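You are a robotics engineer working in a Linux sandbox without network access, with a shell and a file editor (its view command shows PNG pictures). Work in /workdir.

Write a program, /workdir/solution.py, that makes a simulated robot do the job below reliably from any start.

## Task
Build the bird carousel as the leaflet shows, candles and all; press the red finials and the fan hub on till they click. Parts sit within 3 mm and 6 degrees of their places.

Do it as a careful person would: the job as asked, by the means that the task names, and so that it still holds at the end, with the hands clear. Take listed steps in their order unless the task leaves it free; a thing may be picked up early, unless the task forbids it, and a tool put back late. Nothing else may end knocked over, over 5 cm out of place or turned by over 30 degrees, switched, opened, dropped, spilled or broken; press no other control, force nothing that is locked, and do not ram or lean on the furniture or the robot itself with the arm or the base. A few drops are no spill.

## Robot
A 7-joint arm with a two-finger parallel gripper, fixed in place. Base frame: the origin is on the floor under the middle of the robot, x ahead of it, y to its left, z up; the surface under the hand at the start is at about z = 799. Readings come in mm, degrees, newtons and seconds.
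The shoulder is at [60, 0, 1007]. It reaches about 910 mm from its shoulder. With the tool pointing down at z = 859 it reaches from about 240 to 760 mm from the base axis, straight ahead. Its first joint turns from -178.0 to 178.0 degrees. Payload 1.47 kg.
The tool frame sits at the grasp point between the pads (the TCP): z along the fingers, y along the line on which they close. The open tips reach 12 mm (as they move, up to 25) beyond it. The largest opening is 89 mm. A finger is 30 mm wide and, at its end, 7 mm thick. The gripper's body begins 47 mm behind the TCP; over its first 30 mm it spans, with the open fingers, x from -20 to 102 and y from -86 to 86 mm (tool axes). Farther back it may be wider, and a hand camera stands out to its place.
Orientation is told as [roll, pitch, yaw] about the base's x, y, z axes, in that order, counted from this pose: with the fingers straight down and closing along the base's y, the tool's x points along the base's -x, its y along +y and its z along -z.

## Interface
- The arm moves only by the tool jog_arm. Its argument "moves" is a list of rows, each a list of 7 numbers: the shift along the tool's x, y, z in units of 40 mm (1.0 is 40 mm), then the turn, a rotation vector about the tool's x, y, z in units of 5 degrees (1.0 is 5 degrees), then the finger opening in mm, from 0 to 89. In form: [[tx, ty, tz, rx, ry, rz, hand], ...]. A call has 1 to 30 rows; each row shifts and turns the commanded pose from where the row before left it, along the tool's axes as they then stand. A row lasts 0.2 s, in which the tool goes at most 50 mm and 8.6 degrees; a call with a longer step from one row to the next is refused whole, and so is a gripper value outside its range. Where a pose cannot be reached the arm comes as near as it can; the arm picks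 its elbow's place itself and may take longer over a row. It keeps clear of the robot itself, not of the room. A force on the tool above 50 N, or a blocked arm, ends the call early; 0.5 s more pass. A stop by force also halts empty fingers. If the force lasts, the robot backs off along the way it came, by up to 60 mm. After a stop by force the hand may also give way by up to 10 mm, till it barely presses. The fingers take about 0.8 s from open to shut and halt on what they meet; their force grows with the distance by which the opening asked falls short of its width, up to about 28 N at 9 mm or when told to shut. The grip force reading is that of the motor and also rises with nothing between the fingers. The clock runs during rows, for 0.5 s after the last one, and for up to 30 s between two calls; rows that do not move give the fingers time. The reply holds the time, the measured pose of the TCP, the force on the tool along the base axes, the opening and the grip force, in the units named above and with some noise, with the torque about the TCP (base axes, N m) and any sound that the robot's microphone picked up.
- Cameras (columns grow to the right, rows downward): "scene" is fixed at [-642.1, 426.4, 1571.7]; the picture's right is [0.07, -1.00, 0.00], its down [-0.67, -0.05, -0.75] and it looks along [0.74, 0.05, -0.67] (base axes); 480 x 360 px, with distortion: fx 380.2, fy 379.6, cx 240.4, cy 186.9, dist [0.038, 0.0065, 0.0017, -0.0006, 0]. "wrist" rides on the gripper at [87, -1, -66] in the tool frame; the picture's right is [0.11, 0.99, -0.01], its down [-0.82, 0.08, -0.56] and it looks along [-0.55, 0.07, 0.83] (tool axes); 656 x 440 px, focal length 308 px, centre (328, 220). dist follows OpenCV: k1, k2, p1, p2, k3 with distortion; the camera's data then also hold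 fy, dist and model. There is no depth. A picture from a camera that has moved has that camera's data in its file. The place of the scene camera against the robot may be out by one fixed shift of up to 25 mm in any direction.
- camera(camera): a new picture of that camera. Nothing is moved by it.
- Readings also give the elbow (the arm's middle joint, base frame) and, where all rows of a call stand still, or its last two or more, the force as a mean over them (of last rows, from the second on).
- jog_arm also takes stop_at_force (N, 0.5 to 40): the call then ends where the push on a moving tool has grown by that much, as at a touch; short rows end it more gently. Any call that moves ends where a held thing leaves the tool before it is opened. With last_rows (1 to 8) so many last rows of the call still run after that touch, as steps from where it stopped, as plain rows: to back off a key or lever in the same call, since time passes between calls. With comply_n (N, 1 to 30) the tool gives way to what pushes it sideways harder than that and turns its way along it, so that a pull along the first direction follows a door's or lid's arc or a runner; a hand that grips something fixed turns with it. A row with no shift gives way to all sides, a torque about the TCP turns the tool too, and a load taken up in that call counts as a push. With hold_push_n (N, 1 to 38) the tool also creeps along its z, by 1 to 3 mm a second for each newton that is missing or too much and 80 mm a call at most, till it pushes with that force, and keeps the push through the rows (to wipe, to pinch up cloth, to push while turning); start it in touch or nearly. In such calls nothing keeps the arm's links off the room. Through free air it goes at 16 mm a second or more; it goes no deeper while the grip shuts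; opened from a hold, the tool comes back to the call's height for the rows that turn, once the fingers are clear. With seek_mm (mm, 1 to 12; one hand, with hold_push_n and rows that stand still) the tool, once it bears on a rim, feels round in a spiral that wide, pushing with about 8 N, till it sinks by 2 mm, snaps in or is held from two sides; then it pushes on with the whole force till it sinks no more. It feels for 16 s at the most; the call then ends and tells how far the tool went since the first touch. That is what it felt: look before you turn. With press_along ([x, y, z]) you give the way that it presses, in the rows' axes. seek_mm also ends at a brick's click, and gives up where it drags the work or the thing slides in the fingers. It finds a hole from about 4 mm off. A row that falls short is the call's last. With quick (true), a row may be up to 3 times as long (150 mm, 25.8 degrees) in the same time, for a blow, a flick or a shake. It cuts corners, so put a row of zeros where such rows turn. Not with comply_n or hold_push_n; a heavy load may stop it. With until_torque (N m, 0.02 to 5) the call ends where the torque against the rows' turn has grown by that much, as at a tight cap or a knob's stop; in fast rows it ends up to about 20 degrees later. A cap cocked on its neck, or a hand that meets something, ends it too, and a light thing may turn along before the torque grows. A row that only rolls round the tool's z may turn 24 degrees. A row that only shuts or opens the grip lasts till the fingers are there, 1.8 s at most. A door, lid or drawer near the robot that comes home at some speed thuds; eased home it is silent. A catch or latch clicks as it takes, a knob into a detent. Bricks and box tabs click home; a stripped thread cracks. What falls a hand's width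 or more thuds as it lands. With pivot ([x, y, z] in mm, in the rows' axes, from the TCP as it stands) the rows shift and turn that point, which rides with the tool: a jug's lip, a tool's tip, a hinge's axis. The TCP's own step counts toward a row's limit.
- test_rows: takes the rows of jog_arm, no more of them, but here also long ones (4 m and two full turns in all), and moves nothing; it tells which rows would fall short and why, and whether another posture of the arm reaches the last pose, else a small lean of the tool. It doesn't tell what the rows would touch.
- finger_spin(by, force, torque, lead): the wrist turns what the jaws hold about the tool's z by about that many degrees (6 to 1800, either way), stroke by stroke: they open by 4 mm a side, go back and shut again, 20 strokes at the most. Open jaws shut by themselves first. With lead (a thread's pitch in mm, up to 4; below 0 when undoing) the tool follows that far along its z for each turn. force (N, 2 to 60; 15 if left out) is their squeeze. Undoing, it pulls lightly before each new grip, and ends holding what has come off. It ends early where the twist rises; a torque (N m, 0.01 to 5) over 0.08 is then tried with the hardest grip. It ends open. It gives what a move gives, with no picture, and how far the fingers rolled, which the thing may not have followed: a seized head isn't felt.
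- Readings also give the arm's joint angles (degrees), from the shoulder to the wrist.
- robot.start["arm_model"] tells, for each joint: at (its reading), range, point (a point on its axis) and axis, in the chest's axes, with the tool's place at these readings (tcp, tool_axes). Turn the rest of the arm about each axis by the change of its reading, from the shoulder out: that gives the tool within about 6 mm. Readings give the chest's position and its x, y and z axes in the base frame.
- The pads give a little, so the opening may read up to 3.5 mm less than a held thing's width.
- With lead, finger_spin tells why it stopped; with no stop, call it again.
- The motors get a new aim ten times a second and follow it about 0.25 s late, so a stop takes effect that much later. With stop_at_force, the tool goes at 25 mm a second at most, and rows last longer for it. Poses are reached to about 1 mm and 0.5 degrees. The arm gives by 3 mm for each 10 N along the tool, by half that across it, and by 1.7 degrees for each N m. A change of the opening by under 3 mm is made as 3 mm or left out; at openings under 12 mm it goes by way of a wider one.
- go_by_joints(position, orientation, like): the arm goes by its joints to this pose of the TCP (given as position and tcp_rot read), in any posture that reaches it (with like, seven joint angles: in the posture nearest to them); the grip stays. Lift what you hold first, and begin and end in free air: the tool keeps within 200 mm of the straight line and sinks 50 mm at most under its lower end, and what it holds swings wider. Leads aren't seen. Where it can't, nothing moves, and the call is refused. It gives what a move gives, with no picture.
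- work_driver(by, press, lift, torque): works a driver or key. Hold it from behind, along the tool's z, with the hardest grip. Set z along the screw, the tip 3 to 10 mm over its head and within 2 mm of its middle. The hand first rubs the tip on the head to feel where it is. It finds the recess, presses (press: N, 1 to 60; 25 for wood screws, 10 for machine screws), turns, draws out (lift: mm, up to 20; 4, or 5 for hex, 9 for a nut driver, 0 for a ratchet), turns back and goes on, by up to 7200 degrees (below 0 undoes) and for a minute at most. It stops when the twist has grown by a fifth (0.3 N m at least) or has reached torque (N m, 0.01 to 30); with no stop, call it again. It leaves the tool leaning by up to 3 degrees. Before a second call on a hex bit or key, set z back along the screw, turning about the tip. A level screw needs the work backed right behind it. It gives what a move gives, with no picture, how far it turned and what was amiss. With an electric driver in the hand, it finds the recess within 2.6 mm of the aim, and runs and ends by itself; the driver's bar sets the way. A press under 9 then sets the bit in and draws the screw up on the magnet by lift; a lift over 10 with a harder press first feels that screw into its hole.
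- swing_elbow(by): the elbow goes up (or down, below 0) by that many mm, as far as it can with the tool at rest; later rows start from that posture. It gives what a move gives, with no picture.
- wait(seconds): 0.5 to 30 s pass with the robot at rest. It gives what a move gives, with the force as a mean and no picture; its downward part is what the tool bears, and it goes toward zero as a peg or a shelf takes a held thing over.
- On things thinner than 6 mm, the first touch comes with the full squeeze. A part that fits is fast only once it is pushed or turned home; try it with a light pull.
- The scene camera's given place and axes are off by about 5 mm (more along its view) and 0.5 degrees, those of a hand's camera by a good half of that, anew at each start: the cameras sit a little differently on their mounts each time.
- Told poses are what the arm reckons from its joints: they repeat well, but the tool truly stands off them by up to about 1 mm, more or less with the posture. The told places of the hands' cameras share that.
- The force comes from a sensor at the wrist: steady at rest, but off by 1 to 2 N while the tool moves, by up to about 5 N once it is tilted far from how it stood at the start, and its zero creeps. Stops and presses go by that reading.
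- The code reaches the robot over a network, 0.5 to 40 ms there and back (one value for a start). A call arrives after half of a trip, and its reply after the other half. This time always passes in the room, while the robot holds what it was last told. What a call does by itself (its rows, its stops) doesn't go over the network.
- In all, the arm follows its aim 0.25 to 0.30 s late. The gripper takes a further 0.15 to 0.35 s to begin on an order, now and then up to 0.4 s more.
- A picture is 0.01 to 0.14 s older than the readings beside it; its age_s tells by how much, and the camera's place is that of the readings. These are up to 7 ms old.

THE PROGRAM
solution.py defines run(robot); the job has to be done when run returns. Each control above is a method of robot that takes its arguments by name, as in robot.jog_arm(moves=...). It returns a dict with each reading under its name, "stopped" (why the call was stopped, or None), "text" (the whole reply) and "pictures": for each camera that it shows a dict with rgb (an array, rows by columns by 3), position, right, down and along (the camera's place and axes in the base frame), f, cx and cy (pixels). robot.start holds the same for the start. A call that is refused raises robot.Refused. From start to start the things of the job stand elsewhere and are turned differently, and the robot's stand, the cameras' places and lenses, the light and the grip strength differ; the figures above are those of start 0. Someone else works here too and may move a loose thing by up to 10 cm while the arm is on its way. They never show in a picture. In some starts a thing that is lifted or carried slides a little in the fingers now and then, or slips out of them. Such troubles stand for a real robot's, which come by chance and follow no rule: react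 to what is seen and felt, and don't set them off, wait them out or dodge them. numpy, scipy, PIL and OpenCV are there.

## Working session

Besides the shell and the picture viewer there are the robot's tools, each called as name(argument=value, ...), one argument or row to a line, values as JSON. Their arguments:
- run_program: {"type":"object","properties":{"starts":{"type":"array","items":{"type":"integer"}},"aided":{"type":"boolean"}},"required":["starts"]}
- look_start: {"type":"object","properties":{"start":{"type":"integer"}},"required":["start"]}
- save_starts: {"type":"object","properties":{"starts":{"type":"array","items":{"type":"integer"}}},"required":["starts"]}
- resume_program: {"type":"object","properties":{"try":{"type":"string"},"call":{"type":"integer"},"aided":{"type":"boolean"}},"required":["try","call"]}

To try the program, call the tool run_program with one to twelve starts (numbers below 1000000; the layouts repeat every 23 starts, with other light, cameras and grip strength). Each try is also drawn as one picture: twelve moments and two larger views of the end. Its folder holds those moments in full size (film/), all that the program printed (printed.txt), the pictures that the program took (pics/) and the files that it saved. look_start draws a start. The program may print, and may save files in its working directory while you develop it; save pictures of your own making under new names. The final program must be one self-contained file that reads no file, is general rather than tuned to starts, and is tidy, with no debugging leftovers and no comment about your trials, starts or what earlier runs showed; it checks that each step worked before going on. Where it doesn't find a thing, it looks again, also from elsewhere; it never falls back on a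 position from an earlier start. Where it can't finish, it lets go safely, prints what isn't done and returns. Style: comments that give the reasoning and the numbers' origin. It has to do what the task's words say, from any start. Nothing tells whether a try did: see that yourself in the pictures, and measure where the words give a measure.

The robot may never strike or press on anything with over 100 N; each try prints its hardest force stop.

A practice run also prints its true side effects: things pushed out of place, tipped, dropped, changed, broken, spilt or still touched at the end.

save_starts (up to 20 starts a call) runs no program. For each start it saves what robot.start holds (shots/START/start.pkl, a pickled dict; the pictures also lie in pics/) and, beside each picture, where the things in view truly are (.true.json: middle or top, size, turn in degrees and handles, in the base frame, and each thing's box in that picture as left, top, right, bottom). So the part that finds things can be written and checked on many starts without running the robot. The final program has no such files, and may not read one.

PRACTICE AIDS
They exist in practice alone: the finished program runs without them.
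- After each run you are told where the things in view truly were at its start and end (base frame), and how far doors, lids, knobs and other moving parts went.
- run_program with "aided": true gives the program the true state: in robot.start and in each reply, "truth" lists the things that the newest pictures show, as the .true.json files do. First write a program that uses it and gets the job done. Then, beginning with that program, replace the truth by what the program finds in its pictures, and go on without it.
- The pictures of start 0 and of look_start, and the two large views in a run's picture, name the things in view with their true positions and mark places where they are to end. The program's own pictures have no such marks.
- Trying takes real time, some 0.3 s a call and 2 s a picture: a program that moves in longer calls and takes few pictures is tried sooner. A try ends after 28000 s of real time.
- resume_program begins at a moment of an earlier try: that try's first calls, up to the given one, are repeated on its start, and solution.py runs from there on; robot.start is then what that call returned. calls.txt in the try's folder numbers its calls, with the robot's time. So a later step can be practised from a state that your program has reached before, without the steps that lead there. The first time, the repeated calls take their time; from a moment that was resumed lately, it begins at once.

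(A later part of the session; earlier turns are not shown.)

View /workdir/tmp/m.png

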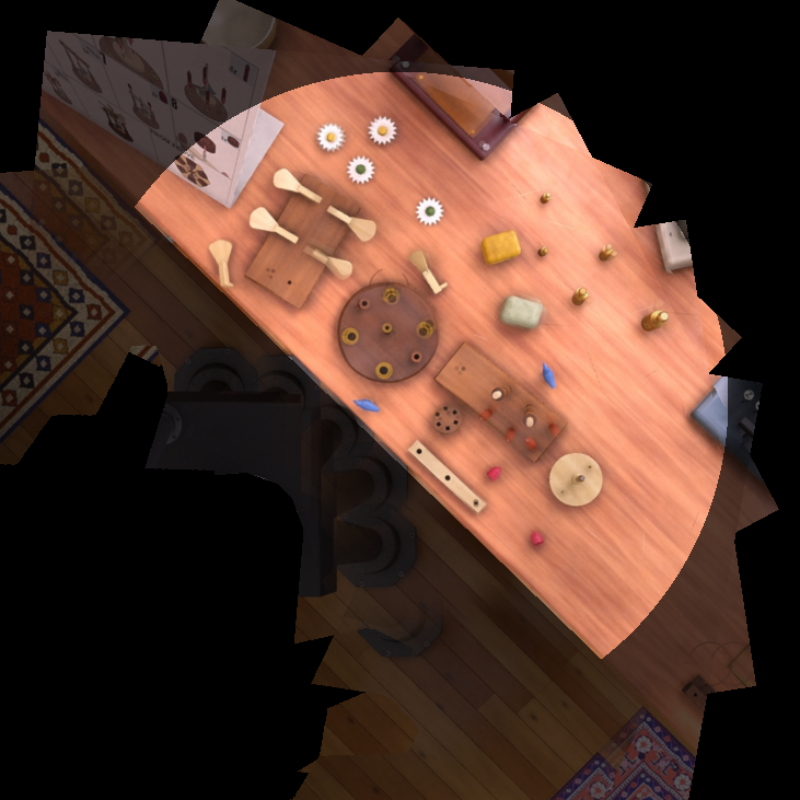

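```bash
cd /workdir && cat src/b_kit.py src/e_arm.py
```

```text
# ---------------------------------------------------------------------------------------------
# The kit. Sizes are those of a mid-sized kit, from outlines fitted to close-up pictures; a kit
# differs from them by one common factor, which is measured on the base. Each part's z points up
# in the finished carousel. Pegs have about 0.4 mm of play a side in their holes.
# ---------------------------------------------------------------------------------------------

PLATE_TOP, SOCKET_TOP = 18.0, 31.0              # above the base's underside
CUPS = [66 * heading(a) for a in (50, 130, 230, 310)]
SOCKETS = [64 * X, -64 * X]                     # the bridge's end holes are as far apart
DISC_TOP, PIN_TOP, COLLAR_TOP, SPINDLE_TOP = 24.0, 33.3, 139.0, 151.3   # above the turntable's foot
PINS = [29 * Y, -29 * Y]
PILLAR_FOOT, PILLAR_SHOULDER, PILLAR_TOP = 12.0, 107.0, 127.0
BRIDGE_TOP, HUB_TOP, FINIAL_TOP, VANE_PEG = 11.0, 18.0, 25.0, 13.3
HUB_HOLE = 16.0                                 # radius at which the six square holes lie
STEM = np.array([15.5, 0, 6.15])                # the middle of a vane's stem
BLADE = shift(6.2 * Z) @ turn(X, 30)            # a vane's blade is pitched
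BLADE_EDGES = apply(BLADE, [(67.5, -20, 0), (67.5, 20, 0)])
BREAST = np.array([1.0, 0, 22])                 # where a bird is widest
TAIL = np.array([-20.0, 0, 27])
RACK_TOP, BOARD_TOP = 17.0, 19.0                # the boards that hold the candles and the vanes
HOLES = {'rack': np.array([(x, y, 0) for x in (-93.5, -45.5, 2.5) for y in (-24, 24)]),
         'board': np.array([(x, y, 0) for x in (-72, 0, 72) for y in (-20, 20)])}


def ring(radius, at):
    """The rim of a hole in a flat face, as a disc without thickness."""
    return lathe([(radius, -0.01), (radius, 0.01)], at, 14)


def base_solids():
    def tube(outer, inner, at):
        return [lathe([(outer, PLATE_TOP), (outer, SOCKET_TOP)], at, 14), ring(inner, at + SOCKET_TOP * Z)]

    solids = [lathe([(83.7, 0), (85.7, 2.5), (85.7, 12.8), (81.7, PLATE_TOP)], sides=56)]
    solids += tube(7.5, 3.2, 0 * X)
    for at in SOCKETS:
        solids += tube(8.5, 4.2, at)
    for at in CUPS:
        solids += tube(8.8, 6.7, at) + [ring(13.4, at + (PLATE_TOP + 0.7) * Z)]
    return solids


def turntable_solids():
    shaft = [(7.8, DISC_TOP), (5.3, 31.6), (5.3, 58.5), (7.4, 66.8), (7.4, 81), (4, 88.3), (2.95, 88.3),
             (2.95, 136.2), (3.7, 136.2), (3.7, COLLAR_TOP), (2.95, COLLAR_TOP), (2.95, 150), (1.8, SPINDLE_TOP)]
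    pins = [lathe([(1.75, DISC_TOP), (1.75, 32.3), (0.9, PIN_TOP)], at, 8) for at in PINS]
    return [lathe([(2.8, 0), (2.8, 15.8)], sides=10), lathe([(41.8, 15.8), (41.8, DISC_TOP)], sides=40),
            lathe(shaft, sides=12)] + pins


def bird_solids():
    # Elliptic sections from tail to beak: x, bottom, top, half width.
    sections = [(-20.9, 25.9, 28.2, 2.9), (-16, 21.9, 28.2, 4.2), (-10, 17.8, 28.2, 5.9), (-4, 14.9, 29.7, 7.8),
                (2, 14.1, 31.5, 8.4), (7, 16.1, 34.2, 7.2), (11, 20, 38.8, 5.8), (15, 31.3, 38.8, 3.6),
                (18, 33.7, 37.6, 2.5), (22.1, 34.5, 35.6, 0.6)]
    circle = [heading(a) for a in range(0, 360, 30)]
    body = [[(x, w * c, (low + high + (high - low) * s) / 2) for c, s, _ in circle] for x, low, high, w in sections]
    return [loft(body), lathe([(7.9, 0), (7.9, 13.9)], sides=16)]


def candle_solids():
    return [lathe([(5.4, 0), (6.4, 1), (6.4, 51.5), (2.4, 57.5)], sides=16)]


def pillar_solids():
    return [lathe([(2.8, 0), (3.8, 1), (3.8, PILLAR_FOOT), (7.9, PILLAR_FOOT), (7.9, 22.4), (6.7, 27), (7.9, 31.8),
                   (7.9, 87.5), (6.7, 92), (7.9, 96.8), (7.9, PILLAR_SHOULDER), (3.8, PILLAR_SHOULDER),
                   (3.8, 126), (2.8, PILLAR_TOP)], sides=14)]


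def bridge_solids():
    holes = [ring(4.5, at + z * Z) for at in (*SOCKETS, 0 * X) for z in (0, BRIDGE_TOP)]
    return [block((-79, -11, 0), (79, 11, BRIDGE_TOP))] + holes


def finial_solids():
    return [lathe([(9.4, 0), (9.35, 6), (9, 15.5), (6, 20), (0.4, FINIAL_TOP)]), ring(4.2, 0 * Z)]


def hub_solids():
    low, high = (HUB_HOLE - 3.2, -3.2, HUB_TOP - 0.01), (HUB_HOLE + 3.2, 3.2, HUB_TOP + 0.01)
    holes = [block(low, high, turn(Z, 60 * k)) for k in range(6)]
    return [lathe([(24, 0), (24, HUB_TOP)], sides=32), ring(3.3, 0 * Z)] + holes


def vane_solids():
    """The origin is where the peg leaves the stem; the blade lies along x."""
    half = [(32.3, 7.1), (60, 18.1), (67.5, 20), (70.3, 19.2), (72, 16.9), (74.1, 13), (76.8, 7), (78, 2)]
    blade = prism([(x, -y) for x, y in half] + half[::-1], -1, 1, BLADE)
    return [block((-4.1, -4.85, 0), (35.8, 4.85, 12.3)), block((-2.8, -2.8, -VANE_PEG), (2.8, 2.8, 0)), blade]


def stem_width(roll):
    """The width of a vane's stem between pads that are rolled against its sides."""
    return 9.7 * np.abs(np.cos(np.radians(roll))) + 12.3 * np.abs(np.sin(np.radians(roll)))


SOLIDS = {'base': base_solids(), 'turntable': turntable_solids(), 'bird': bird_solids(),
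          'candle': candle_solids(), 'pillar': pillar_solids(), 'bridge': bridge_solids(),
          'finial': finial_solids(), 'hub': hub_solids(), 'vane': vane_solids(),
          'rack': [block((-112.5, -42, 0), (112.5, 42, RACK_TOP))],
          'board': [block((-100, -56, 0), (100, 56, BOARD_TOP))]}


class Body:
    """A rigid thing of known shape, and where it is believed to be."""

    def __init__(self, kind, shape, T):
        self.kind, self.shape, self.pose = kind, shape, T
        self.parent = self.seat = None      # what it has been built onto, and its proper pose on that
        self.fast = False                   # whether it has been heard to click home

    @property
    def middle(self):
        return apply(self.pose, self.shape.middle)

    @property
    def points(self):
        return apply(self.pose, self.shape.points)

    def moved(self, T):
        return Body(self.kind, self.shape, T)

    def hides(self, eye, points):
        back = inv(self.pose)
        return self.shape.hides(apply(back, eye), apply(back, points))


# ---------------------------------------------------------------------------------------------
# The hand, in the tool frame. Sizes are from the robot's description and its own pictures.
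# ---------------------------------------------------------------------------------------------

WIDE_OPEN = 89


def tip_reach(opening):
    """How far the fingertips stand beyond the TCP; they swing on an arc (felt against a table)."""
    return float(np.interp(opening, (0, 8, 15, 30, 50, 70, 89), (24.3, 25, 25.2, 24.8, 22.8, 18.7, 12.4)))


def finger_boxes(opening):
    """(low, high) corners of one finger's plate, the rib on its back, its knuckle and its links."""
    g, tip = opening / 2, tip_reach(opening)
    return [((-15, g, tip - 41), (15, g + 7.2, tip)), ((-8, g + 7, tip - 41), (8, g + 12, tip - 12)),
            ((-15, g + 1, tip - 60), (15, g + 24, tip - 38)), ((-19, 0, -80), (19, g + 42, tip - 56))]


def hand_boxes(opening, load=None):
    """Low and high corners of a finger, the camera, the gripper's housing, the wrist and a carried load."""
    rest = [((0, -24, -100), (108, 24, -47)), ((-20, -50, -80), (20, 50, -47)),
            ((-42, -58, -150), (60, 58, -75)), ((-48, -48, -290), (48, 48, -150))]
    return np.array(finger_boxes(opening) + rest + ([load] if load else []), np.float32).swapaxes(0, 1)


# ---------------------------------------------------------------------------------------------
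# The arm
# ---------------------------------------------------------------------------------------------

FINGERS_DOWN = np.diag([-1.0, 1, -1])           # the tool's axes at roll, pitch and yaw 0


class Trouble(Exception):
    """A step did not work out; the caller looks again and decides how to go on."""


class Kinematics:
    """The arm's own model, for judging poses before going there."""

    def __init__(self, start):
        model, chest = start['arm_model'], pose(np.transpose(start['chest axes']), start['chest position'])
        self.zero, self.limits = np.array(model['at']), np.transpose(model['range'])
        self.points, self.axes = apply(chest, model['point']), unit(model['axis'] @ chest[:3, :3].T)
        self.crosses = np.cross(np.eye(3), self.axes[:, None])
        self.tool = chest @ frame(model['tool_axes'][2], model['tool_axes'][0], model['tcp'])
        self.shoulder = self.points[0]

    def forward(self, joints):
        """For rows of joint angles: the tool poses, a point on each joint's axis, and the axes."""
        turned = np.radians(joints - self.zero)[..., None, None]
        chain = np.tile(np.eye(4), (len(joints), 7, 1, 1))
        chain[..., :3, :3] += np.sin(turned) * self.crosses + (1 - np.cos(turned)) * (self.crosses @ self.crosses)
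        chain[..., :3, 3] = self.points - (chain[..., :3, :3] @ self.points[..., None])[..., 0]
        for j in range(1, 7):
            chain[:, j] = chain[:, j - 1] @ chain[:, j]
        points, axes = ((chain[..., :3, :3] @ v[..., None])[..., 0] for v in (self.points, self.axes))
        return chain[:, 6] @ self.tool, points + chain[..., :3, 3], axes

    def solve(self, tools, seeds):
        """Joint angles for each tool pose, and whether they reach it. The third joint keeps its seed."""
        tools, joints = np.asarray(tools), np.zeros((len(tools), 7)) + seeds
        for _ in range(30):
            now, points, axes = self.forward(joints)
            # Lengths are scaled by 300 mm, about one link, to weigh as much as radians.
            error = np.c_[(tools - now)[:, :3, 3] / 300,
                          Rotation.from_matrix(tools[:, :3, :3] @ now[:, :3, :3].swapaxes(1, 2)).as_rotvec()]
            J = np.concatenate([np.cross(axes, now[:, None, :3, 3] - points) / 300, axes], 2)
            J[:, 2] = 0
            step = np.degrees(J @ np.linalg.solve(J.swapaxes(1, 2) @ J + 1e-3 * np.eye(6), error[..., None]))[..., 0]
            step *= 25 / np.maximum(np.abs(step).max(1, keepdims=True), 25)
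            before, joints = joints, np.clip(joints + step, self.limits[0] + 6, self.limits[1] - 6)
            if np.abs(joints - before).max() < 0.05:
                break
        return joints, norm(error) < 0.004

    def strain(self, joints):
        """A cost for coming near a joint's limit, a straight elbow or a straight wrist."""
        spare = np.minimum(joints - self.limits[0], self.limits[1] - joints)
        near = np.concatenate([spare / 25, joints[..., 3:4] / 40, np.abs(joints[..., 5:6]) / 20], -1)
        return 4 * np.sum(np.clip(1 - near, 0, 1) ** 2, -1) + np.clip(np.abs(joints[..., 4]) - 90, 0, 90) / 90

    def follow(self, tools):
        """The easiest posture that reaches each of a few nearby poses: (cost, joints for each)."""
        facing = bearing(apply(tools[0], -250 * Z) - self.shoulder)
        seeds = [(facing, 0, 0, 100, 0, 70, roll) for roll in (-115, 0, 115)]
        firsts, reached = self.solve([tools[0]] * 3, seeds)
        best = np.inf, None
        for first in np.unique(firsts[reached].round(), axis=0):
            joints, reached = self.solve(tools, first)
            if reached.all() and np.abs(joints - first).max() < 70 and self.strain(joints).max() < best[0]:
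                best = self.strain(joints).max(), joints
        return best


class Arm:
    """The robot's controls, in terms of poses. `tool` is the measured pose, `aim` the commanded one."""

    def __init__(self, robot):
        self.robot, self.opening, self.clicks = robot, WIDE_OPEN, 0
        self.note(robot.start)
        self.aim, self.mount, self.pictures = self.tool, np.eye(4), 0
        self.picture()

    def note(self, reply):
        rotation = Rotation.from_euler('xyz', reply['tcp_rot'], degrees=True).as_matrix() @ FINGERS_DOWN
        self.tool, self.joints = pose(rotation, reply['position']), np.array(reply['joint angles'])
        self.gap, self.force = reply['finger_gap'], np.array(reply['ft_force'])
        heard = str(reply.get('heard'))         # a push fit that comes off again pops
        self.clicks += heard.count('click') + heard.count('snap') - heard.count('pop')
        return reply['stopped']

    def picture(self):
        """A picture of the hand camera. Its told place on the tool is kept as a running mean."""
        picture = self.robot.camera(camera='wrist')['pictures']['wrist']
        self.pictures += 1
        self.mount = between(self.mount, inv(self.tool) @ told_camera(picture), 1 / self.pictures)
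        return picture

    def jog(self, *path, step=15, rest=0, **options):
        """Move in straight lines through the poses, `step` mm a row. Returns why it stopped, if it did."""
        marks = [self.aim]
        for there in path:
            distance, degrees = apart(marks[-1], there)
            count = 1 + int(max(distance / step, degrees / 6))
            marks += [between(marks[-1], there, k / count) for k in range(1, count + 1)]
        marks += marks[-1:] * rest
        steps = [inv(a) @ b for a, b in zip(marks, marks[1:])]
        rows = [np.r_[T[:3, 3] / 40, np.degrees(rotvec(T)) / 5, self.opening].tolist() for T in steps]
        for k in range(0, len(rows), 30):
            stopped = self.note(self.robot.jog_arm(moves=rows[k:k + 30], **options))
            if stopped:
                self.aim = self.tool
                return stopped
        # Under load the tool stays behind its aim; without a load that means the pose was out of reach.
        self.aim = marks[-1] if max(apart(self.tool, marks[-1])) < 2 + norm(self.force) else self.tool
        return None

    def move(self, *path, step=15):
        """Like jog, where nothing should be in the way; it ends at rest."""
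        stopped = self.jog(*path, step=step, rest=1)
        if not stopped and max(apart(self.tool, path[-1])) > 2:
            self.aim = self.tool
            stopped = self.jog(path[-1], step=step, rest=1)
        if stopped or max(apart(self.tool, path[-1])) > 3:
            raise Trouble(stopped or 'the arm fell short of a pose')

    def swing_to(self, way, joints):
        """Go by the joints to the last pose of `way`; a way that the robot refuses is gone in halves."""
        angles = Rotation.from_matrix(way[-1][:3, :3] @ FINGERS_DOWN).as_euler('xyz', degrees=True)
        try:
            stopped = self.note(self.robot.go_by_joints(position=way[-1][:3, 3].tolist(), orientation=angles.tolist(),
                                                        like=joints[-1].tolist())) or self.jog(rest=1)
        except self.robot.Refused:
            if len(way) < 6:
                return self.move(*way)
            half = len(way) // 2
            self.swing_to(way[:half], joints[:half])
            return self.swing_to(way[half:], joints[half:])
        self.aim = self.tool
        if stopped:
            raise Trouble(stopped)

    def line_up(self, tool, point):
        """Go to a pose so that `point` (in the tool frame) is within about 0.3 mm of its place.

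        The arm's aim moves in steps of 1 mm and 0.5 degrees, coarser than a peg's play; a step of
        lean about the TCP makes up for the fraction of a millimetre.
        """
        self.move(tool, step=8)
        target = apply(tool, point)
        for _ in range(2):
            if norm((target - apply(self.tool, point))[:2]) < 0.35:
                break
            options = []
            for a, b in itertools.product((-0.5, 0, 0.5), repeat=2):
                T = about(self.tool[:3, 3], turn(X, a) @ turn(Y, b)) @ self.tool
                miss = target - apply(T, point)
                options.append((norm((miss - miss.round())[:2]) + 0.15 * apart(T, tool)[1], shift(miss.round()) @ T))
            self.aim = self.tool        # so that the rows are those whole steps
            self.move(cheapest(options))

    def push(self, force, done):
        """Push straight down till done() or till the force is reached, then ease off. Returns done().

        The joints give like springs, which also swings the tool aside; each step takes that back.
        """
        start, idle = self.tool, self.force[2]

        def straight():
            return shift((self.tool - start)[2, 3] * Z) @ start

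        for _ in range(10 + force // 2):
            if done() or self.force[2] - idle > force:
                break
            if self.jog(shift(-2 * Z) @ straight() @ inv(self.tool) @ self.aim):
                break
            print('push', (self.tool - start)[:3, 3], self.force, self.clicks)
        self.jog(straight(), step=3)
        return done()

    def grip(self, opening):
        self.opening = float(np.clip(opening, 0, WIDE_OPEN))
        self.jog(rest=3)
```

```bash
cd /workdir && cat dev/hooks.py dev/x_drop.py dev/x_run.py | cut -c1-260
```

```text
# ======================= DEV HOOKS =======================
import pickle as _pk, time as _time, traceback as _tb, builtins as _bi
np.set_printoptions(suppress=True, precision=2, linewidth=200)
cv2.setNumThreads(1)
_LOG = open('log.txt', 'w'); _T0 = _time.time(); _N = [0, 0.0]
def print(*a, **k): _bi.print('[%d %.0fs]' % tuple(_N), *a, file=_LOG, flush=True)
def _p(T): return '%s z%s yaw %.1f' % (T[:3, 3], T[:3, 2].round(3), bearing(T[:3, 0]))
class _Robot:
    def __init__(s, r): s.r = r; s.start = r.start; s.Refused = r.Refused; s.calls = []; s.truth = None
    def __getattr__(s, name):
        def f(**k):
            _N[0] += 1
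            try: d = getattr(s.r, name)(**k)
            except s.r.Refused as e: print("REFUSED", name, e); s.calls.append((_N[0], "refused", k, {})); raise
            _N[1] = d.get('time', _N[1]); s.truth = d.get('truth', s.truth)
            s.calls.append((_N[0], name, k, {x: y for x, y in d.items() if x != 'pictures'}))
            extra = [l for l in d.get('text', '').split('\n') if l and l.split(':')[0] not in ('time', 'position', 'tcp_rot', 'ft_force', 'mean force', 'torque', 'finger_gap', 'finger_force', 'joint angles', 'elbow', 'chest position', 'chest axes', 'stops so f
            if extra and name != 'camera': print('   TEXT', name, ' | '.join(extra)[:300])
            return d
        return f
def _state(b): return dict(scale=b.scale, err=b.mount_error, table=b.table, edge=b.edge, clutter=b.clutter, mount=b.arm.mount, bodies=[(x.kind, x.pose, x in b.built) for x in b.bodies])
_cal = calibrate
def calibrate(*a):
    r = _cal(*a); print('calibrate', len(a[2]), _p(r[0]), 'scale %.4f' % r[1], r[2][:3, 3], np.degrees(rotvec(r[2])), 'match %.2f' % r[3]); return r
def _bgr(lab): return np.clip(cv2.cvtColor(lab.astype(np.float32), cv2.COLOR_Lab2BGR) * 255, 0, 255).astype(np.uint8)
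def _overlay(view, body, others, text, size=300):
    uv = view.project(apply(body.pose, view.contour(body, others)[0])); U = uv
    if len(uv) < 2: uv = np.array([[0, 0], [656, 440.]])
    c = (uv.min(0) + uv.max(0)) / 2; h = np.ptp(uv, axis=0).max() / 2 + 25; k = size / 2 / h
    M = -np.array([[k, 0, size / 2 - k * c[0]], [0, k, size / 2 - k * c[1]]]); M[:, 2] += size
    im = cv2.warpAffine(_bgr(view.lab), M, (size, size), flags=cv2.INTER_CUBIC)
    for p in U @ M[:, :2].T + M[:, 2]: cv2.circle(im, tuple(int(round(a * 16)) for a in p), 8, (0, 255, 0), -1, cv2.LINE_AA, 4)
    cv2.putText(im, text, (3, 14), 0, 0.45, (0, 0, 0), 3); cv2.putText(im, text, (3, 14), 0, 0.45, (255, 255, 255), 1)
    return im
import sys as _sys
_fit = fit; _IMS = []
def fit(body, views, others, *a, **k):
    T, m = _fit(body, views, others, *a, **k)
    who = _sys._getframe(1).f_code.co_name
    if who in ('refit', 'match') or who == '<genexpr>' and _sys._getframe(2).f_code.co_name == 'refit' and (body.kind != 'bird' or m > 0.5):
        who = who.replace('<genexpr>', 'refit')
        D = T @ inv(body.pose); d = apply(D, body.middle) - body.middle; r = np.degrees(rotvec(D))
        if 'held' in who: d = d @ views[0].tool[:3, :3]; r = r @ views[0].tool[:3, :3]
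        print('  ', who, body.kind, 'm %.2f' % m, 'd', d, 'r', r, '->', _p(T))
        for v in views[-2:]: _IMS.append((_N[0], body.kind, cv2.imencode('.jpg', _overlay(v, body.moved(T), others, '%d %s %s %.2f' % (_N[0], who, body.kind, m)))[1]))
    return T, m
_plan = Planner.plan
def _plan2(s, *a):
    t = _time.process_time(); r = _plan(s, *a)
    if _sys._getframe(2).f_code.co_name == 'onward': pass
    elif r: print('PLAN %.1fs' % (_time.process_time() - t), 'seat' if r.give.place.seat else 'ASIDE', 'grasp', _p(r.grasp.pose), 'w %.1f costs %.1f %.1f %.1f' % (r.grasp.width, r.grasp.cost, r.take.cost, r.give.cost), 'lean %.0f %.0f' % (angle(r.take.stops[0]
    else: print('PLAN none %.1fs' % (_time.process_time() - t))
    return r
Planner.plan = _plan2
_rh = Bench.refit_held; _HELD = []
def _rh2(b, v):
    h0, f0 = b.hold, b.first_hold; m = _rh(b, v); _HELD.append((_N[0], b.held.kind, f0, b.hold, b.arm.gap, m))
    D = b.hold @ inv(h0); c = apply(h0, b.held.shape.low[2] * Z)
    print('held', b.held.kind, 'm %.2f' % m, 'gap', b.arm.gap, 'foot', apply(D, c) - c, 'r', np.degrees(rotvec(D)), 'SLID' if f0 is not b.first_hold else '')
    _IMS.append((_N[0], 'held', cv2.imencode('.jpg', _overlay(View(*v._args, b.mount_error), v.in_front[-1], [], '%d held %.2f' % (_N[0], m)))[1])); return m
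Bench.refit_held = _rh2
_search = search
def search(kind, *a, **k):
    t = _time.process_time(); r = _search(kind, *a, **k)
    print('search', kind, 'r%d' % a[3].radius, '%.1fs' % (_time.process_time() - t), ['%.2f %s t%.0f' % (s, b.middle.round(), angle(b.pose[:3, 2], Z)) for s, b in r]); return r
_T_init = Trouble.__init__
def _ti(s, *a): _T_init(s, *a); print('TROUBLE', *a)
Trouble.__init__ = _ti
def _freeze(b):
    ix = {id(x): i for i, x in enumerate(b.bodies)}
    d = {k: v for k, v in b.__dict__.items() if k not in ('arm', 'kinematics', 'shapes', 'bodies', 'built', 'base', 'held', 'overview', 'taken_at')}
    return dict(d=d, arm={k: v for k, v in b.arm.__dict__.items() if k != 'robot'}, kin=b.kinematics.__dict__, n=list(_N),
                seats=[x.seat for x in b.bodies], fast=[x.fast for x in b.bodies], bodies=[(x.kind, x.pose, ix.get(id(x.parent))) for x in b.bodies], built=[ix[id(x)] for x in b.built], held=ix.get(id(b.held)))
_View_init = View.__init__
def _vi(s, *a): _View_init(s, *a); s._args = a[:3]
View.__init__ = _vi
_saved = [None]
def _snap(b):
    print('SNAP'); _pk.dump(_freeze(b), open('snap%d.pkl' % _N[0], 'wb'))
    if _saved[0] is not b.overview: _saved[0] = b.overview; _pk.dump([v._args for v in b.overview], open('overview%d.pkl' % _N[0], 'wb'))
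_adv = Job.advance
def _adv2(b, kind):
    if b.base is not None: _snap(b)
    _adv(b, kind)
Job.advance = _adv2
def _thaw(folder, n, r):
    import glob
    f = _pk.load(open('%s/snap%d.pkl' % (folder, n), 'rb'))
    b = Job.__new__(Job); b.gone = []; b.stale = False; b.lean = b.idle = 0; b.taken_at = None; b.__dict__.update(f['d']); b.arm = Arm.__new__(Arm); b.arm.__dict__.update(f['arm']); b.arm.robot = r
    b.kinematics = Kinematics.__new__(Kinematics); b.kinematics.__dict__.update(f['kin']); _N[:] = f['n']
    b.shapes = {k: Shape(v, b.scale) for k, v in SOLIDS.items()}; b.bodies = [Body(k, b.shapes[k], frame(T[:3, 2], T[:3, 0], T[:3, 3])) for k, T, _ in f['bodies']]
    for x, (_, _, p) in zip(b.bodies, f['bodies']): x.parent = None if p is None else b.bodies[p]
    for i, x in enumerate(b.bodies): x.seat = f['seats'][i] if 'seats' in f else x.parent and inv(x.parent.pose) @ x.pose
    for x, k in zip(b.bodies, f.get('fast', ())): x.fast = k
    b.built = [b.bodies[i] for i in f['built']]; b.base = b.built[0]; b.held = None if f['held'] is None else b.bodies[f['held']]
    ov = max(k for k in (int(g.split('overview')[-1][:-4]) for g in glob.glob(folder + '/overview*.pkl')) if k <= n)
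    b.overview = [View(*a, b.mount_error) for a in _pk.load(open('%s/overview%d.pkl' % (folder, ov), 'rb'))]
    return b
import random as _random
_J = {}
_swing = Arm.swing_to
def _swing2(arm, way, joints):
    b = _J.get('job')
    if b and b.held and b.held.kind in _J['kinds'] and _J['rng'].random() < 1.3 / b.to_do(b.held.kind) ** 0.7:
        _J['kinds'].remove(b.held.kind)
        k = max(1, int(len(way) * _J['rng'].random()))
        _swing(arm, way[:k], joints[:k])
        o = arm.opening; print('INJECT', b.held.kind, (arm.tool @ b.hold)[:3, 3] - b.table * Z)
        arm.grip(arm.gap + 12); arm.grip(o)
        raise Trouble('injected drop')
    return _swing(arm, way, joints)
Arm.swing_to = _swing2
_build = Job.build
def _build2(b):
    rng = _random.Random(SEED + int(abs(b.arm.tool[0, 3] * 10 + b.arm.tool[1, 3] * 1000)))
    _J.update(job=b, rng=rng, kinds=rng.sample(KINDS, NDROP)); print('WILL DROP', _J['kinds'])
    _build(b)
Job.build = _build2
_plan0 = Job.plan
def _plan3(b, part):
    p = _plan0(b, part)
    if p and part.kind == 'vane' and rocks_over(part) and not _J.get('rocked'):
        _J['rocked'] = True; return None
    return p
Job.plan = _plan3
def run(robot):
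    r=_Robot(robot); b=_thaw(*RESUME,r) if RESUME else Job(r)
    try: b.build(); b.finish()
    except Exception: print(_tb.format_exc()); _bi.print('CRASH')
    _bi.print('todo',{k:b.to_do(k) for k in PARTS if b.to_do(k)}, _N)
    print('real',_time.time()-_T0,'cpu',_time.process_time())
    _pk.dump(r.calls,open('calls.pkl','wb')); _pk.dump(_IMS,open('ims.pkl','wb')); _pk.dump(_HELD,open('held.pkl','wb')); _snap(b)
```

```bash
cd /workdir && sed -n 1,134p src/c_vision.py; sed -n 199,270p src/c_vision.py; cat src/f_plan.py
```

```text
# ---------------------------------------------------------------------------------------------
# Seeing: known shapes are laid over the edges in the hand camera's pictures
# ---------------------------------------------------------------------------------------------

def told_camera(picture):
    axes = np.column_stack([picture['right'], picture['down'], picture['along']])
    return pose(Rotation.from_matrix(axes).as_matrix(), picture['position'])


def nudge(x):
    """A small motion: three shifts and a rotation vector in degrees."""
    return shift(x[:3]) @ spin(np.radians(x[3:6]))


def sample(image, pixels, how=cv2.INTER_LINEAR):
    return cv2.remap(image, pixels.astype(np.float32), None, how, borderMode=cv2.BORDER_REPLICATE)


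class View:
    """A picture of the hand camera; `mount_error` takes the told camera pose to the true one."""

    def __init__(self, picture, tool, opening, mount_error=np.eye(4), held=None):
        self.told, self.tool = told_camera(picture), tool
        self.focal = picture['f']
        self.centre = np.array([picture['cx'], picture['cy']]) - 0.5
        rgb = picture['rgb'].astype(np.float32) / 255
        self.size = np.array(rgb.shape[1::-1])
        self.lab = cv2.GaussianBlur(cv2.cvtColor(rgb, cv2.COLOR_RGB2Lab), (0, 0), 0.7)
        self.light = cv2.GaussianBlur(cv2.pow(rgb, 2.2), (0, 0), 0.6)
        self.fingers = [block(*box, turn(Z, side)) for box in finger_boxes(opening) for side in (0, 180)]
        self.in_front = [Body('fingers', Shape(self.fingers), tool)] + ([held] if held else [])
        self.correct(mount_error)

    def correct(self, mount_error):
        self.pose = self.told @ mount_error
        self.eye, self.back = self.pose[:3, 3], inv(self.pose)
        covered = np.zeros(self.lab.shape[:2], np.uint8)
        for corners, _ in self.fingers:
            self.paint(covered, apply(self.tool, corners), 1)
        # 1 where the picture shows the room, 0 on the fingers and (by replication) beyond its border.
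        self.clear = 1 - cv2.dilate(covered, np.ones((15, 15)))
        self.clear[[0, -1]] = self.clear[:, [0, -1]] = 0

    def project(self, points):
        p = apply(self.back, points)
        return p[..., :2] / np.maximum(p[..., 2:], 1) * self.focal + self.centre

    def paint(self, image, points, value):
        corners = np.clip(self.project(points), -5000, 5000).astype(np.int32)
        cv2.fillConvexPoly(image, cv2.convexHull(corners), value)

    def inside(self, pixels, margin=3):
        return np.all((pixels > margin) & (pixels < self.size - 1 - margin), -1)

    def cells(self, pixels):
        u, v = np.moveaxis(np.clip(pixels + 0.5, 0, self.size - 1).astype(int), -1, 0)
        return v, u

    def shows(self, points):
        return self.clear[self.cells(self.project(points))] > 0

    def grain(self, point):
        """Millimetres per pixel at a point."""
        return max(apply(self.back, point)[2], 50) / self.focal

    def contour(self, body, others=None, step=2.5, creases=True):
        """The body's visible edge points, a step of pixels apart: (points, outward, weights), body frame."""
        grain = self.grain(body.middle)
        _, _, points, outward, rim = body.shape.outline(apply(inv(body.pose), self.eye), step * grain, creases)
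        world = apply(body.pose, points)
        keep = self.inside(self.project(world))
        if others is not None:
            # Points right beside something in front are dropped too: its edge would pass for theirs.
            aside = 2.5 * grain * outward @ body.pose[:3, :3].T
            for other in (*self.in_front, *others):
                k = np.flatnonzero(keep)
                probes = np.vstack([world[k], world[k] + aside[k]])
                keep[k] = ~other.hides(self.eye, probes).reshape(2, -1).any(0)
        return points[keep], outward[keep], np.where(rim[keep], 1.0, 0.4)

    def traces(self, T, points, outward):
        """Contour points at pose T: their places, their pixels and the contour's normals in the picture."""
        world = apply(T, points)
        return world, self.project(world), unit((outward @ (self.back @ T)[:3, :3].T)[:, :2])

    def slopes(self, world, pixels, normals):
        """Pixels that each point moves along its normal for a millimetre along each base axis."""
        depth = apply(self.back, world)[:, 2:]
        along = -np.sum(normals * (pixels - self.centre), 1)
        return np.c_[normals * self.focal, along] / np.maximum(depth, 1) @ self.back[:3, :3]

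    def edges_near(self, pixels, normals, reach):
        """Offset along each normal to the likeliest edge, and how clear that edge is (0 to 1)."""
        steps = np.arange(-int(2 * reach) - 2, int(2 * reach) + 2.1, 0.5)
        lines = pixels[:, None] + steps[:, None] * normals[:, None]
        sideways = normals[:, None, ::-1] * (-1, 1)

        def contrast(image):
            profile = sum(sample(image, lines + k * sideways, cv2.INTER_CUBIC) for k in (-1.2, 0, 1.2)) / 3
            return norm(profile[:, 2:] - profile[:, :-2])

        seen, steps, rows = contrast(self.lab), steps[1:-1], np.arange(len(pixels))
        peaks = seen[:, 1:-1] * (seen[:, 1:-1] >= np.maximum(seen[:, 2:], seen[:, :-2]))
        clarity = np.clip((peaks - 1) / 4, 0, 1)        # wood grain and noise stay near 1 Lab unit a pixel
        best = np.argmax(clarity * np.exp(-steps[1:-1] ** 2 / (2 * reach ** 2)), 1)
        clarity, best = clarity[rows, best], best + 1
        # A lens blurs light, not gamma-coded values: only in linear light is an edge where it truly is.
        linear = contrast(self.light)
        for _ in range(2):
            best = np.clip(best + np.argmax([linear[rows, best + k] for k in (-1, 0, 1)], 0) - 1, 1, len(steps) - 2)
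        a, b, c = (linear[rows, best + k] for k in (-1, 0, 1))
        return steps[best] + np.clip(0.25 * (a - c) / np.minimum(a - 2 * b + c, -1e-9), -0.5, 0.5), clarity

    def ridges(self):
        """For eight directions, how clearly an edge across it passes near each pixel (0 to 255)."""
        gx, gy = (cv2.Sobel(self.lab, -1, k, 1 - k, scale=1 / 8) for k in (1, 0))
        xx, xy, yy = (cv2.GaussianBlur(cv2.transform(g, np.ones((1, 3))), (0, 0), 0.7)
                      for g in (gx * gx, gx * gy, gy * gy))
        across = [np.sqrt(np.abs(c * c * xx + 2 * c * s * xy + s * s * yy))
                  for c, s, _ in (heading(22.5 * k).tolist() for k in range(8))]
        maps = [np.clip((across[k] - across[k - 4] - 0.7) * 80, 0, 255).astype(np.uint8) for k in range(8)]
        return np.array([cv2.GaussianBlur(cv2.dilate(m, np.ones((3, 3))), (0, 0), 1) for m in maps])

    def stencil(self, body):
        """A few dozen pixels on the body's contour, and the direction of each for `ridges`."""
        step = max(2.0, body.shape.radius / self.grain(body.middle) / 10)
        _, pixels, normals = self.traces(body.pose, *self.contour(body, None, step, False)[:2])
        return pixels, np.round(bearing(normals.T) / 22.5).astype(int) % 8


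class Chart(View):
def fit(body, views, others, slack, axes=None, reaches=(5, 3, 2, 1.3, 1, 1), start=None):
    """Pull the body's contour onto the edges. Returns the pose and the share of contour that matched.

    `slack` tells how far the pose may be off (mm, degrees) along and about `axes`; by default these
    are the base's axes at the body's middle. The search narrows through `reaches` (pixels).
    """
    axes = shift(body.middle) if axes is None else axes
    stiffness = 1 / np.maximum(np.array(slack, float), 1e-3) ** 2
    T, match = body.pose if start is None else start, 0.0
    for reach in reaches:
        moved = inv(axes) @ T @ inv(body.pose) @ axes
        pivot = (axes @ moved)[:3, 3]
        rows, gaps, weights, possible = [], [], [], 8.0
        for view in views:
            points, outward, weight = view.contour(body.moved(T), others)
            if len(points) < 4:
                continue
            world, pixels, normals = view.traces(T, points, outward)
            gap, clarity = view.edges_near(pixels, normals, reach)
            slope = view.slopes(world, pixels, normals)
            rows.append(np.c_[slope @ axes[:3, :3], np.radians(np.cross(world - pivot, slope)) @ axes[:3, :3]])
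            gaps.append(gap)
            weights.append(weight * clarity)
            possible += weight.sum()
        if not rows:
            return T, 0.0
        J, gap, weight = np.vstack(rows), np.concatenate(gaps), np.concatenate(weights)
        so_far = np.r_[moved[:3, 3], np.degrees(rotvec(moved))]
        x = np.zeros(6)
        for _ in range(3):
            # Neighbouring points err alike, so each counts as if it were only good to `reach` pixels.
            w = weight / (1 + (2 * (gap - J @ x) / reach) ** 2) / reach ** 2
            x = np.linalg.solve(J.T @ (J * w[:, None]) + np.diag(stiffness), J.T @ (w * gap) - stiffness * so_far)
        here = pose(axes[:3, :3], pivot)
        T = here @ nudge(x) @ inv(here) @ T
        match = np.sum(weight * np.exp(-(gap - J @ x) ** 2)) / possible
    return T, match


def calibrate(T, scale, views):
    """Fit the base's pose, the kit's scale and the camera's mounting error to views from all round it."""
    error = np.zeros(6)
    # The camera's told place is good to 3 mm and 0.3 degrees; the base lies flat.
    stiffness = 1 / np.array([20, 20, 20, 20, 0.1, 3, 3, 3, 0.3, 0.3, 0.3]) ** 2
    for reach in (8, 7, 6, 5, 4, 3, 3, 2, 2, 1.5, 1, 1, 1):
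        base = Body('base', Shape(SOLIDS['base'], scale), T)
        rows, gaps, weights, possible = [], [], [], 0
        for view in views:
            view.correct(nudge(error))
            points, outward, weight = view.contour(base, [])
            world, pixels, normals = view.traces(T, points, outward)
            gap, clarity = view.edges_near(pixels, normals, reach)
            slope, arm, R = view.slopes(world, pixels, normals), world - T[:3, 3], view.pose[:3, :3]
            rows.append(np.c_[slope, np.radians(np.cross(arm, slope)[:, 2]), np.sum(arm * slope, 1),
                              -slope @ R, -np.radians(np.cross(world - view.eye, slope)) @ R])
            gaps.append(gap)
            # The plate's rounded rim shows differently in each light; the sockets' rims are crisp.
            weights.append(weight * clarity * np.where((norm(points[:, :2]) > 80.5 * scale) & (reach < 3), 0.05, 1))
            possible += weight.sum()
        J, gap, weight = np.vstack(rows), np.concatenate(gaps), np.concatenate(weights)
        x = np.zeros(11)
        for _ in range(3):
            w = weight / (1 + (2 * (gap - J @ x) / reach) ** 2) / reach ** 2
            x = np.linalg.solve(J.T @ (J * w[:, None]) + np.diag(stiffness),
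                                J.T @ (w * gap) - stiffness * np.r_[np.zeros(5), error])
        T, scale, error = shift(x[:3]) @ T @ turn(Z, x[3]), scale * (1 + x[4]), error + x[5:]
    return T, scale, nudge(error), np.sum(weight * np.exp(-(gap - J @ x) ** 2)) / possible


# ---------------------------------------------------------------------------------------------
# Planning: which grasp, and which way, leave the hand enough room
# ---------------------------------------------------------------------------------------------

Pinch = collections.namedtuple('Pinch', 'point axis width depth cost roll', defaults=(0, 0))
Grasp = collections.namedtuple('Grasp', 'pose settled width cost')      # the tool on the part, before and after closing
Place = collections.namedtuple('Place', 'pose cost seat', defaults=(0, None))       # a pose for the part
Visit = collections.namedtuple('Visit', 'cost place opening stops joints')  # stops: there, behind it, above it
Plan = collections.namedtuple('Plan', 'cost grasp take give')

# Where a part may be pinched; depth is how far the tips should reach past the point. A vane's stem
# may also be pinched askew: the pads roll it onto its nearer flats, or hold it across its diagonal.
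PINCHES = {
    'turntable': [Pinch(146.5 * Z, Y, 5.9, 6), Pinch(115 * Z, Y, 5.9, 10, 1), Pinch(74 * Z, Y, 14.8, 10, 0.5)],
    'bird': [Pinch(BREAST, Y, 16.8, 9)],
    'candle': [Pinch(42 * Z, Y, 12.8, 12)],
    'pillar': [Pinch(98 * Z, Y, 15.8, 18), Pinch(75 * Z, Y, 15.8, 12, 0.5)],
    'bridge': [Pinch(x * X + 8 * Z, Y, 22, 6, x / 12) for x in (0, 24, 38)],
    'finial': [Pinch(12.5 * Z, Y, 18.6, 7)],
    'hub': [Pinch(11 * Z, Y, 48, 8)],
    'vane': [Pinch(STEM + 3.85 * Z, Y, 9.7, 8), Pinch(3 * X + 10 * Z, Y, 9.7, 8, 3)]
    + [Pinch(STEM + x * X, Z, 12.3, 4, 0.5) for x in (6.5, 8.5, 10.5)]
    + [Pinch(STEM + x * X, apply(turn(X, roll), Y), stem_width(roll), 5, 3 + 2 * (x < 0), settled - roll)
       for roll, settled, x in ((-20, 0, 0), (18, 0, 0), (35, 0, 0), (35, 0, -12), (52, 52, 1), (70, 90, 8))]}
# Further pinches, good only for turning a part over: beak to tail, by the foot, top to underside, by the peg.
# A fallen bird lies with its tail on the table, so there the pinch is askew, to keep both fingers level.
TURNING_PINCHES = {
    'bird': [Pinch(0.6 * X + 31 * Z, unit((43, 0, 8)), 43.8, 6, 1)]
    + [Pinch(1.6 * side * Y + 31.3 * Z, unit((43, 9 * side, 8)), 43.6, 5.5, 2) for side in (-1, 1)]
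    + [Pinch(5 * Z, heading(a), 15.8, 6, 4) for a in range(0, 180, 45)],
    'bridge': [Pinch(5.5 * Z + y * Y, Z, 11, 6, 1) for y in (-7, 7)],
    'vane': [Pinch(-10 * Z, X, 5.6, 6)]}
# The turns about its z that leave a part the same to the fingers.
ROUND = range(0, 360, 15)
SAME_TO_HOLD = {'bird': (0,), 'bridge': (0, 180), 'vane': (0,)}

# Clearances at which the hand's boxes (plate, rib, knuckle, links, camera, housing, housing, wrist)
# and a carried part are comfortable. The farther from the tips, the less exactly they are known.
COMFORT = np.array([3.5, 4, 7, 9, 12, 14, 20, 25, 12])
TOO_TIGHT = 0.2         # share of those clearances below which a pose is ruled out
BACK_OFF = 65           # the hand looks at a part from this far behind the grasp
LIFT = 45               # clears the pegs of the rack and the board three times over


@functools.cache
def grasps_for(kind, shape, turning):
    """Every way of laying the pads over the pinch points that keeps the rest of the hand off the part."""
    grasps, scale = [], shape.scale
    for point, axis, width, depth, cost, roll in PINCHES[kind] + TURNING_PINCHES.get(kind, []) * turning:
        # Less than 3 mm inside a pad's edge, a rounded part is squeezed out.
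        for side, pitch, deep, along in itertools.product((1, -1), ROUND, {depth, (depth + 3) / 2, 3},
                                                          (0, -5, 5, -9, 9, -12, 12)):
            z = apply(turn(axis, pitch), unit(np.cross(axis, X if abs(axis[0]) < 0.1 else Y)))
            T = frame(z, np.cross(side * axis, z), point * scale) @ shift((along, 0, deep - tip_reach(width * scale)))
            if Room(shape.points, -np.inf).spare(T, width * scale + 1.2) > 0.1:
                blind = kind == 'vane' and T[0, 0] > 0      # the fingers hide the peg from the camera
                grasps.append(Grasp(T, about(point * scale, turn(X, roll)) @ T, width * scale,
                                    cost + 5.5 * (1 - deep / depth) ** 2 + abs(along / 8.5) ** 3 + 3 * blind))
    return grasps


def lean_cost(lean):
    """An upright hand is the most exact and has the most room; one that points upward is of no use here."""
    return np.where(lean < 93, (lean / 50) ** 2, np.inf)


def squeeze(spare):
    """The cost of having only this share of the comfortable clearances."""
    return np.where(spare > TOO_TIGHT, 1.2 / np.clip(spare, TOO_TIGHT, 1.5) - 0.8, np.inf)


class Room:
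    """The table and a cloud of points that the hand must keep clear of."""

    def __init__(self, points, table):
        self.points, self.table = points, table

    def near(self, point, radius):
        return Room(self.points[norm(self.points - point) < radius], self.table)

    def heights(self, tools, low, high):
        """How far each box in the tool frame stays above the table, for one tool pose or many."""
        up = tools[..., 2, :3].copy()
        up[..., 1] = -np.abs(up[..., 1])        # the boxes stand for whichever finger is lower
        return up @ (low + high).T / 2 - np.abs(up) @ (high - low).T / 2 + tools[..., 2, 3:] - self.table

    def spare(self, tool, opening, load=None):
        """The hand's least clearance as a share of what is comfortable; `load` is a box in the tool frame."""
        low, high = hand_boxes(opening, load)
        gaps = self.heights(tool, low, high)
        if gaps.min() > 0:
            x, y, z = np.float32(apply(inv(tool), self.points).T)
            y = np.abs(y)       # the hand is the same on both sides

            def outside(a, b):
                return np.max([a[0] - x, x - b[0], a[1] - y, y - b[1], a[2] - z, z - b[2]], 0)

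            close = outside(low.min(0), high.max(0)) < 45
            x, y, z = x[close], y[close], z[close]
            gaps = np.minimum(gaps, outside(low.T[..., None], high.T[..., None]).min(1, initial=np.inf))
        return np.min(gaps / COMFORT[:len(gaps)])

    def tightness(self, tools, opening):
        """A cost for the tightest of these poses; infinite if the hand would touch something."""
        least = 1.5
        for tool in tools:
            least = min(least, self.spare(tool, opening))
            if least < TOO_TIGHT:
                break
        return squeeze(least)

    def clears_arm(self, links):
        """Whether the forearm and the wrist (at most 55 mm from their centre lines) stay clear."""
        spine = np.vstack([*np.linspace(links[:, 3], links[:, 4], 8), links[:, 6]])
        high = self.points[self.points[:, 2] > spine[:, 2].min() - 70]
        return spine[:, 2].min() > self.table + 75 and not np.any(cKDTree(spine).query(high)[0] < 70)


class Planner:
    """Weighs poses of the hand; `shunned` lists tool poses at which something has gone wrong."""

    def __init__(self, kinematics, room, shunned):
        self.kinematics, self.room, self.shunned = kinematics, room, shunned

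    def options(self, on_part, width, places):
        """The cheapest few hundred (cost with the table's nearness, cost without, place, tool pose)."""
        tools = np.array([place.pose for place in places]) @ on_part
        costs = lean_cost(angle(tools[:, :3, 2], -Z)) + [place.cost for place in places]
        costs += 3 * tools[:, 2, 1] ** 2 * (places[0].seat is None)     # a loose part may tip on the lower finger
        for other in self.shunned:
            unlike = angle(tools[:, :3, 2], other[:3, 2]) + np.abs(wrap(angle(tools[:, :3, 1], other[:3, 1]), 180))
            costs += 6 * (norm((tools - other)[:, :3, 3]) < 30) * np.exp(-(unlike / 25) ** 2)
        least = costs + squeeze(np.min(self.room.heights(tools, *hand_boxes(width + 4)) / COMFORT[:-1], 1))
        return [(least[k], costs[k], places[k], tools[k]) for k in np.argsort(least)[:300] if least[k] < np.inf]

    def visit(self, options, openings, rise, limit=np.inf):
        """The best of the options, or None. The hand must be free both along its fingers and up by `rise`."""
        ranked = []
        for least, cost, place, tool in options:
            if least >= limit:
                break
            if cost + self.room.tightness([tool], openings[0]) >= limit:
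                continue
            room = self.room.near(apply(tool, -150 * Z), 300)
            way = [tool @ shift(-back * Z) for back in (0, 15, 35, BACK_OFF)]
            tight = room.tightness(way + [shift(up * Z) @ tool for up in (20, LIFT, rise)], openings[0])
            if cost + tight < limit:
                # Wider jaws forgive more, so take the widest that costs little room.
                opening = max(o for o in openings if o == openings[0] or room.tightness(way, o) < tight + 0.3)
                stops = [tool, way[-1], shift(rise * Z) @ tool]
                ranked.append(Visit(cost + tight + 0.3 * (opening == openings[0]), place, opening, stops, None))
        best = None
        for option in sorted(ranked, key=lambda visit: visit.cost):
            if option.cost >= limit:
                break
            strain, joints = self.kinematics.follow(option.stops)
            if option.cost + strain < limit and self.room.clears_arm(self.kinematics.forward(joints)[1]):
                best = option._replace(cost=option.cost + strain, joints=joints)
                limit = best.cost - 0.2
        return best

    def to_give(self, on_part, width, places, rise, limit=np.inf):
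        return self.visit(self.options(on_part, width, places), width + np.array([4, 8]), rise, limit)

    def plan(self, grasps, starts, goals, rise):
        """A good Plan for bringing a part from one of the starts to one of the goals, or None."""
        downs = np.array([-start.pose[2, :3] for start in starts])
        leans = angle(np.array([grasp.pose[:3, 2] for grasp in grasps])[:, None], downs).min(1)
        costs = lean_cost(leans) + [grasp.cost for grasp in grasps]
        best, limit = None, np.inf
        for least, grasp in sorted(zip(costs, grasps), key=lambda entry: entry[0]):
            if least >= limit:
                break
            takes = self.options(grasp.pose, grasp.width, starts)
            gives = takes and self.options(grasp.settled, grasp.width, goals)
            take = gives and self.visit(takes, grasp.width + np.array([5, 10, 18]), LIFT, limit - grasp.cost - gives[0][0])
            give = take and self.to_give(grasp.settled, grasp.width, goals, rise, limit - grasp.cost - take.cost)
            if give:
                best = Plan(grasp.cost + take.cost + give.cost, grasp, take, give)
                # Only a clearly better plan is worth more search.
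                limit = best.cost - 0.15 * (best.cost - give.place.cost) - 0.2
        return best

    def raised(self, tool, joints, level):
        """The pose above `tool` at the given height, drawn towards the robot if need be, and its joints."""
        inward = unit((self.kinematics.shoulder - tool[:3, 3]) * (1, 1, 0))
        up = max(level - tool[2, 3], 0)
        tools = [shift(up * (Z + pull * inward)) @ tool for pull in (0, 0.3, 0.6, 1, -0.5)]
        solved, reached = self.kinematics.solve(tools, joints)
        strain = np.where(reached, self.kinematics.strain(solved), np.inf) + np.arange(5)
        return (tools[strain.argmin()], solved[strain.argmin()]) if reached.any() else (tool, joints)

    def route(self, start, end, opening, load):
        """The lowest clear way between two (tool, joints), or None: straight up, across by the joints, straight down."""
        high = Room(self.room.points + 25 * Z, self.room.table + 25)
        for level in self.room.table + np.arange(100, 501, 40):
            (first, a), (last, b) = self.raised(*start, level), self.raised(*end, level)
            joints = np.linspace(a, b, 3 + int(np.max(np.abs(b - a) / (2, 2, 3, 2, 4, 4, 8))))
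            tools, links, _ = self.kinematics.forward(joints)
            ramps = [between(*ramp, t) for ramp in ((start[0], first), (end[0], last)) for t in (0.3, 0.5, 0.75)]
            if (all(high.spare(tool, opening, load) > 1.2 for tool in tools) and self.room.clears_arm(links)
                    and all(self.room.spare(tool, opening) > 0.1 for tool in ramps)):
                # go_by_joints refuses a way that strays far from the straight line, so long arcs are split.
                sag = min(first[2, 3], last[2, 3]) - tools[:, 2, 3].min()
                pieces = 1 + int(max(np.abs(b - a)[:6].max() / 75, sag / 35))
                tools[-1] = last
                return first, [(tools[k], joints[k]) for k in np.array_split(np.arange(1, len(joints)), pieces)]
        return None
```

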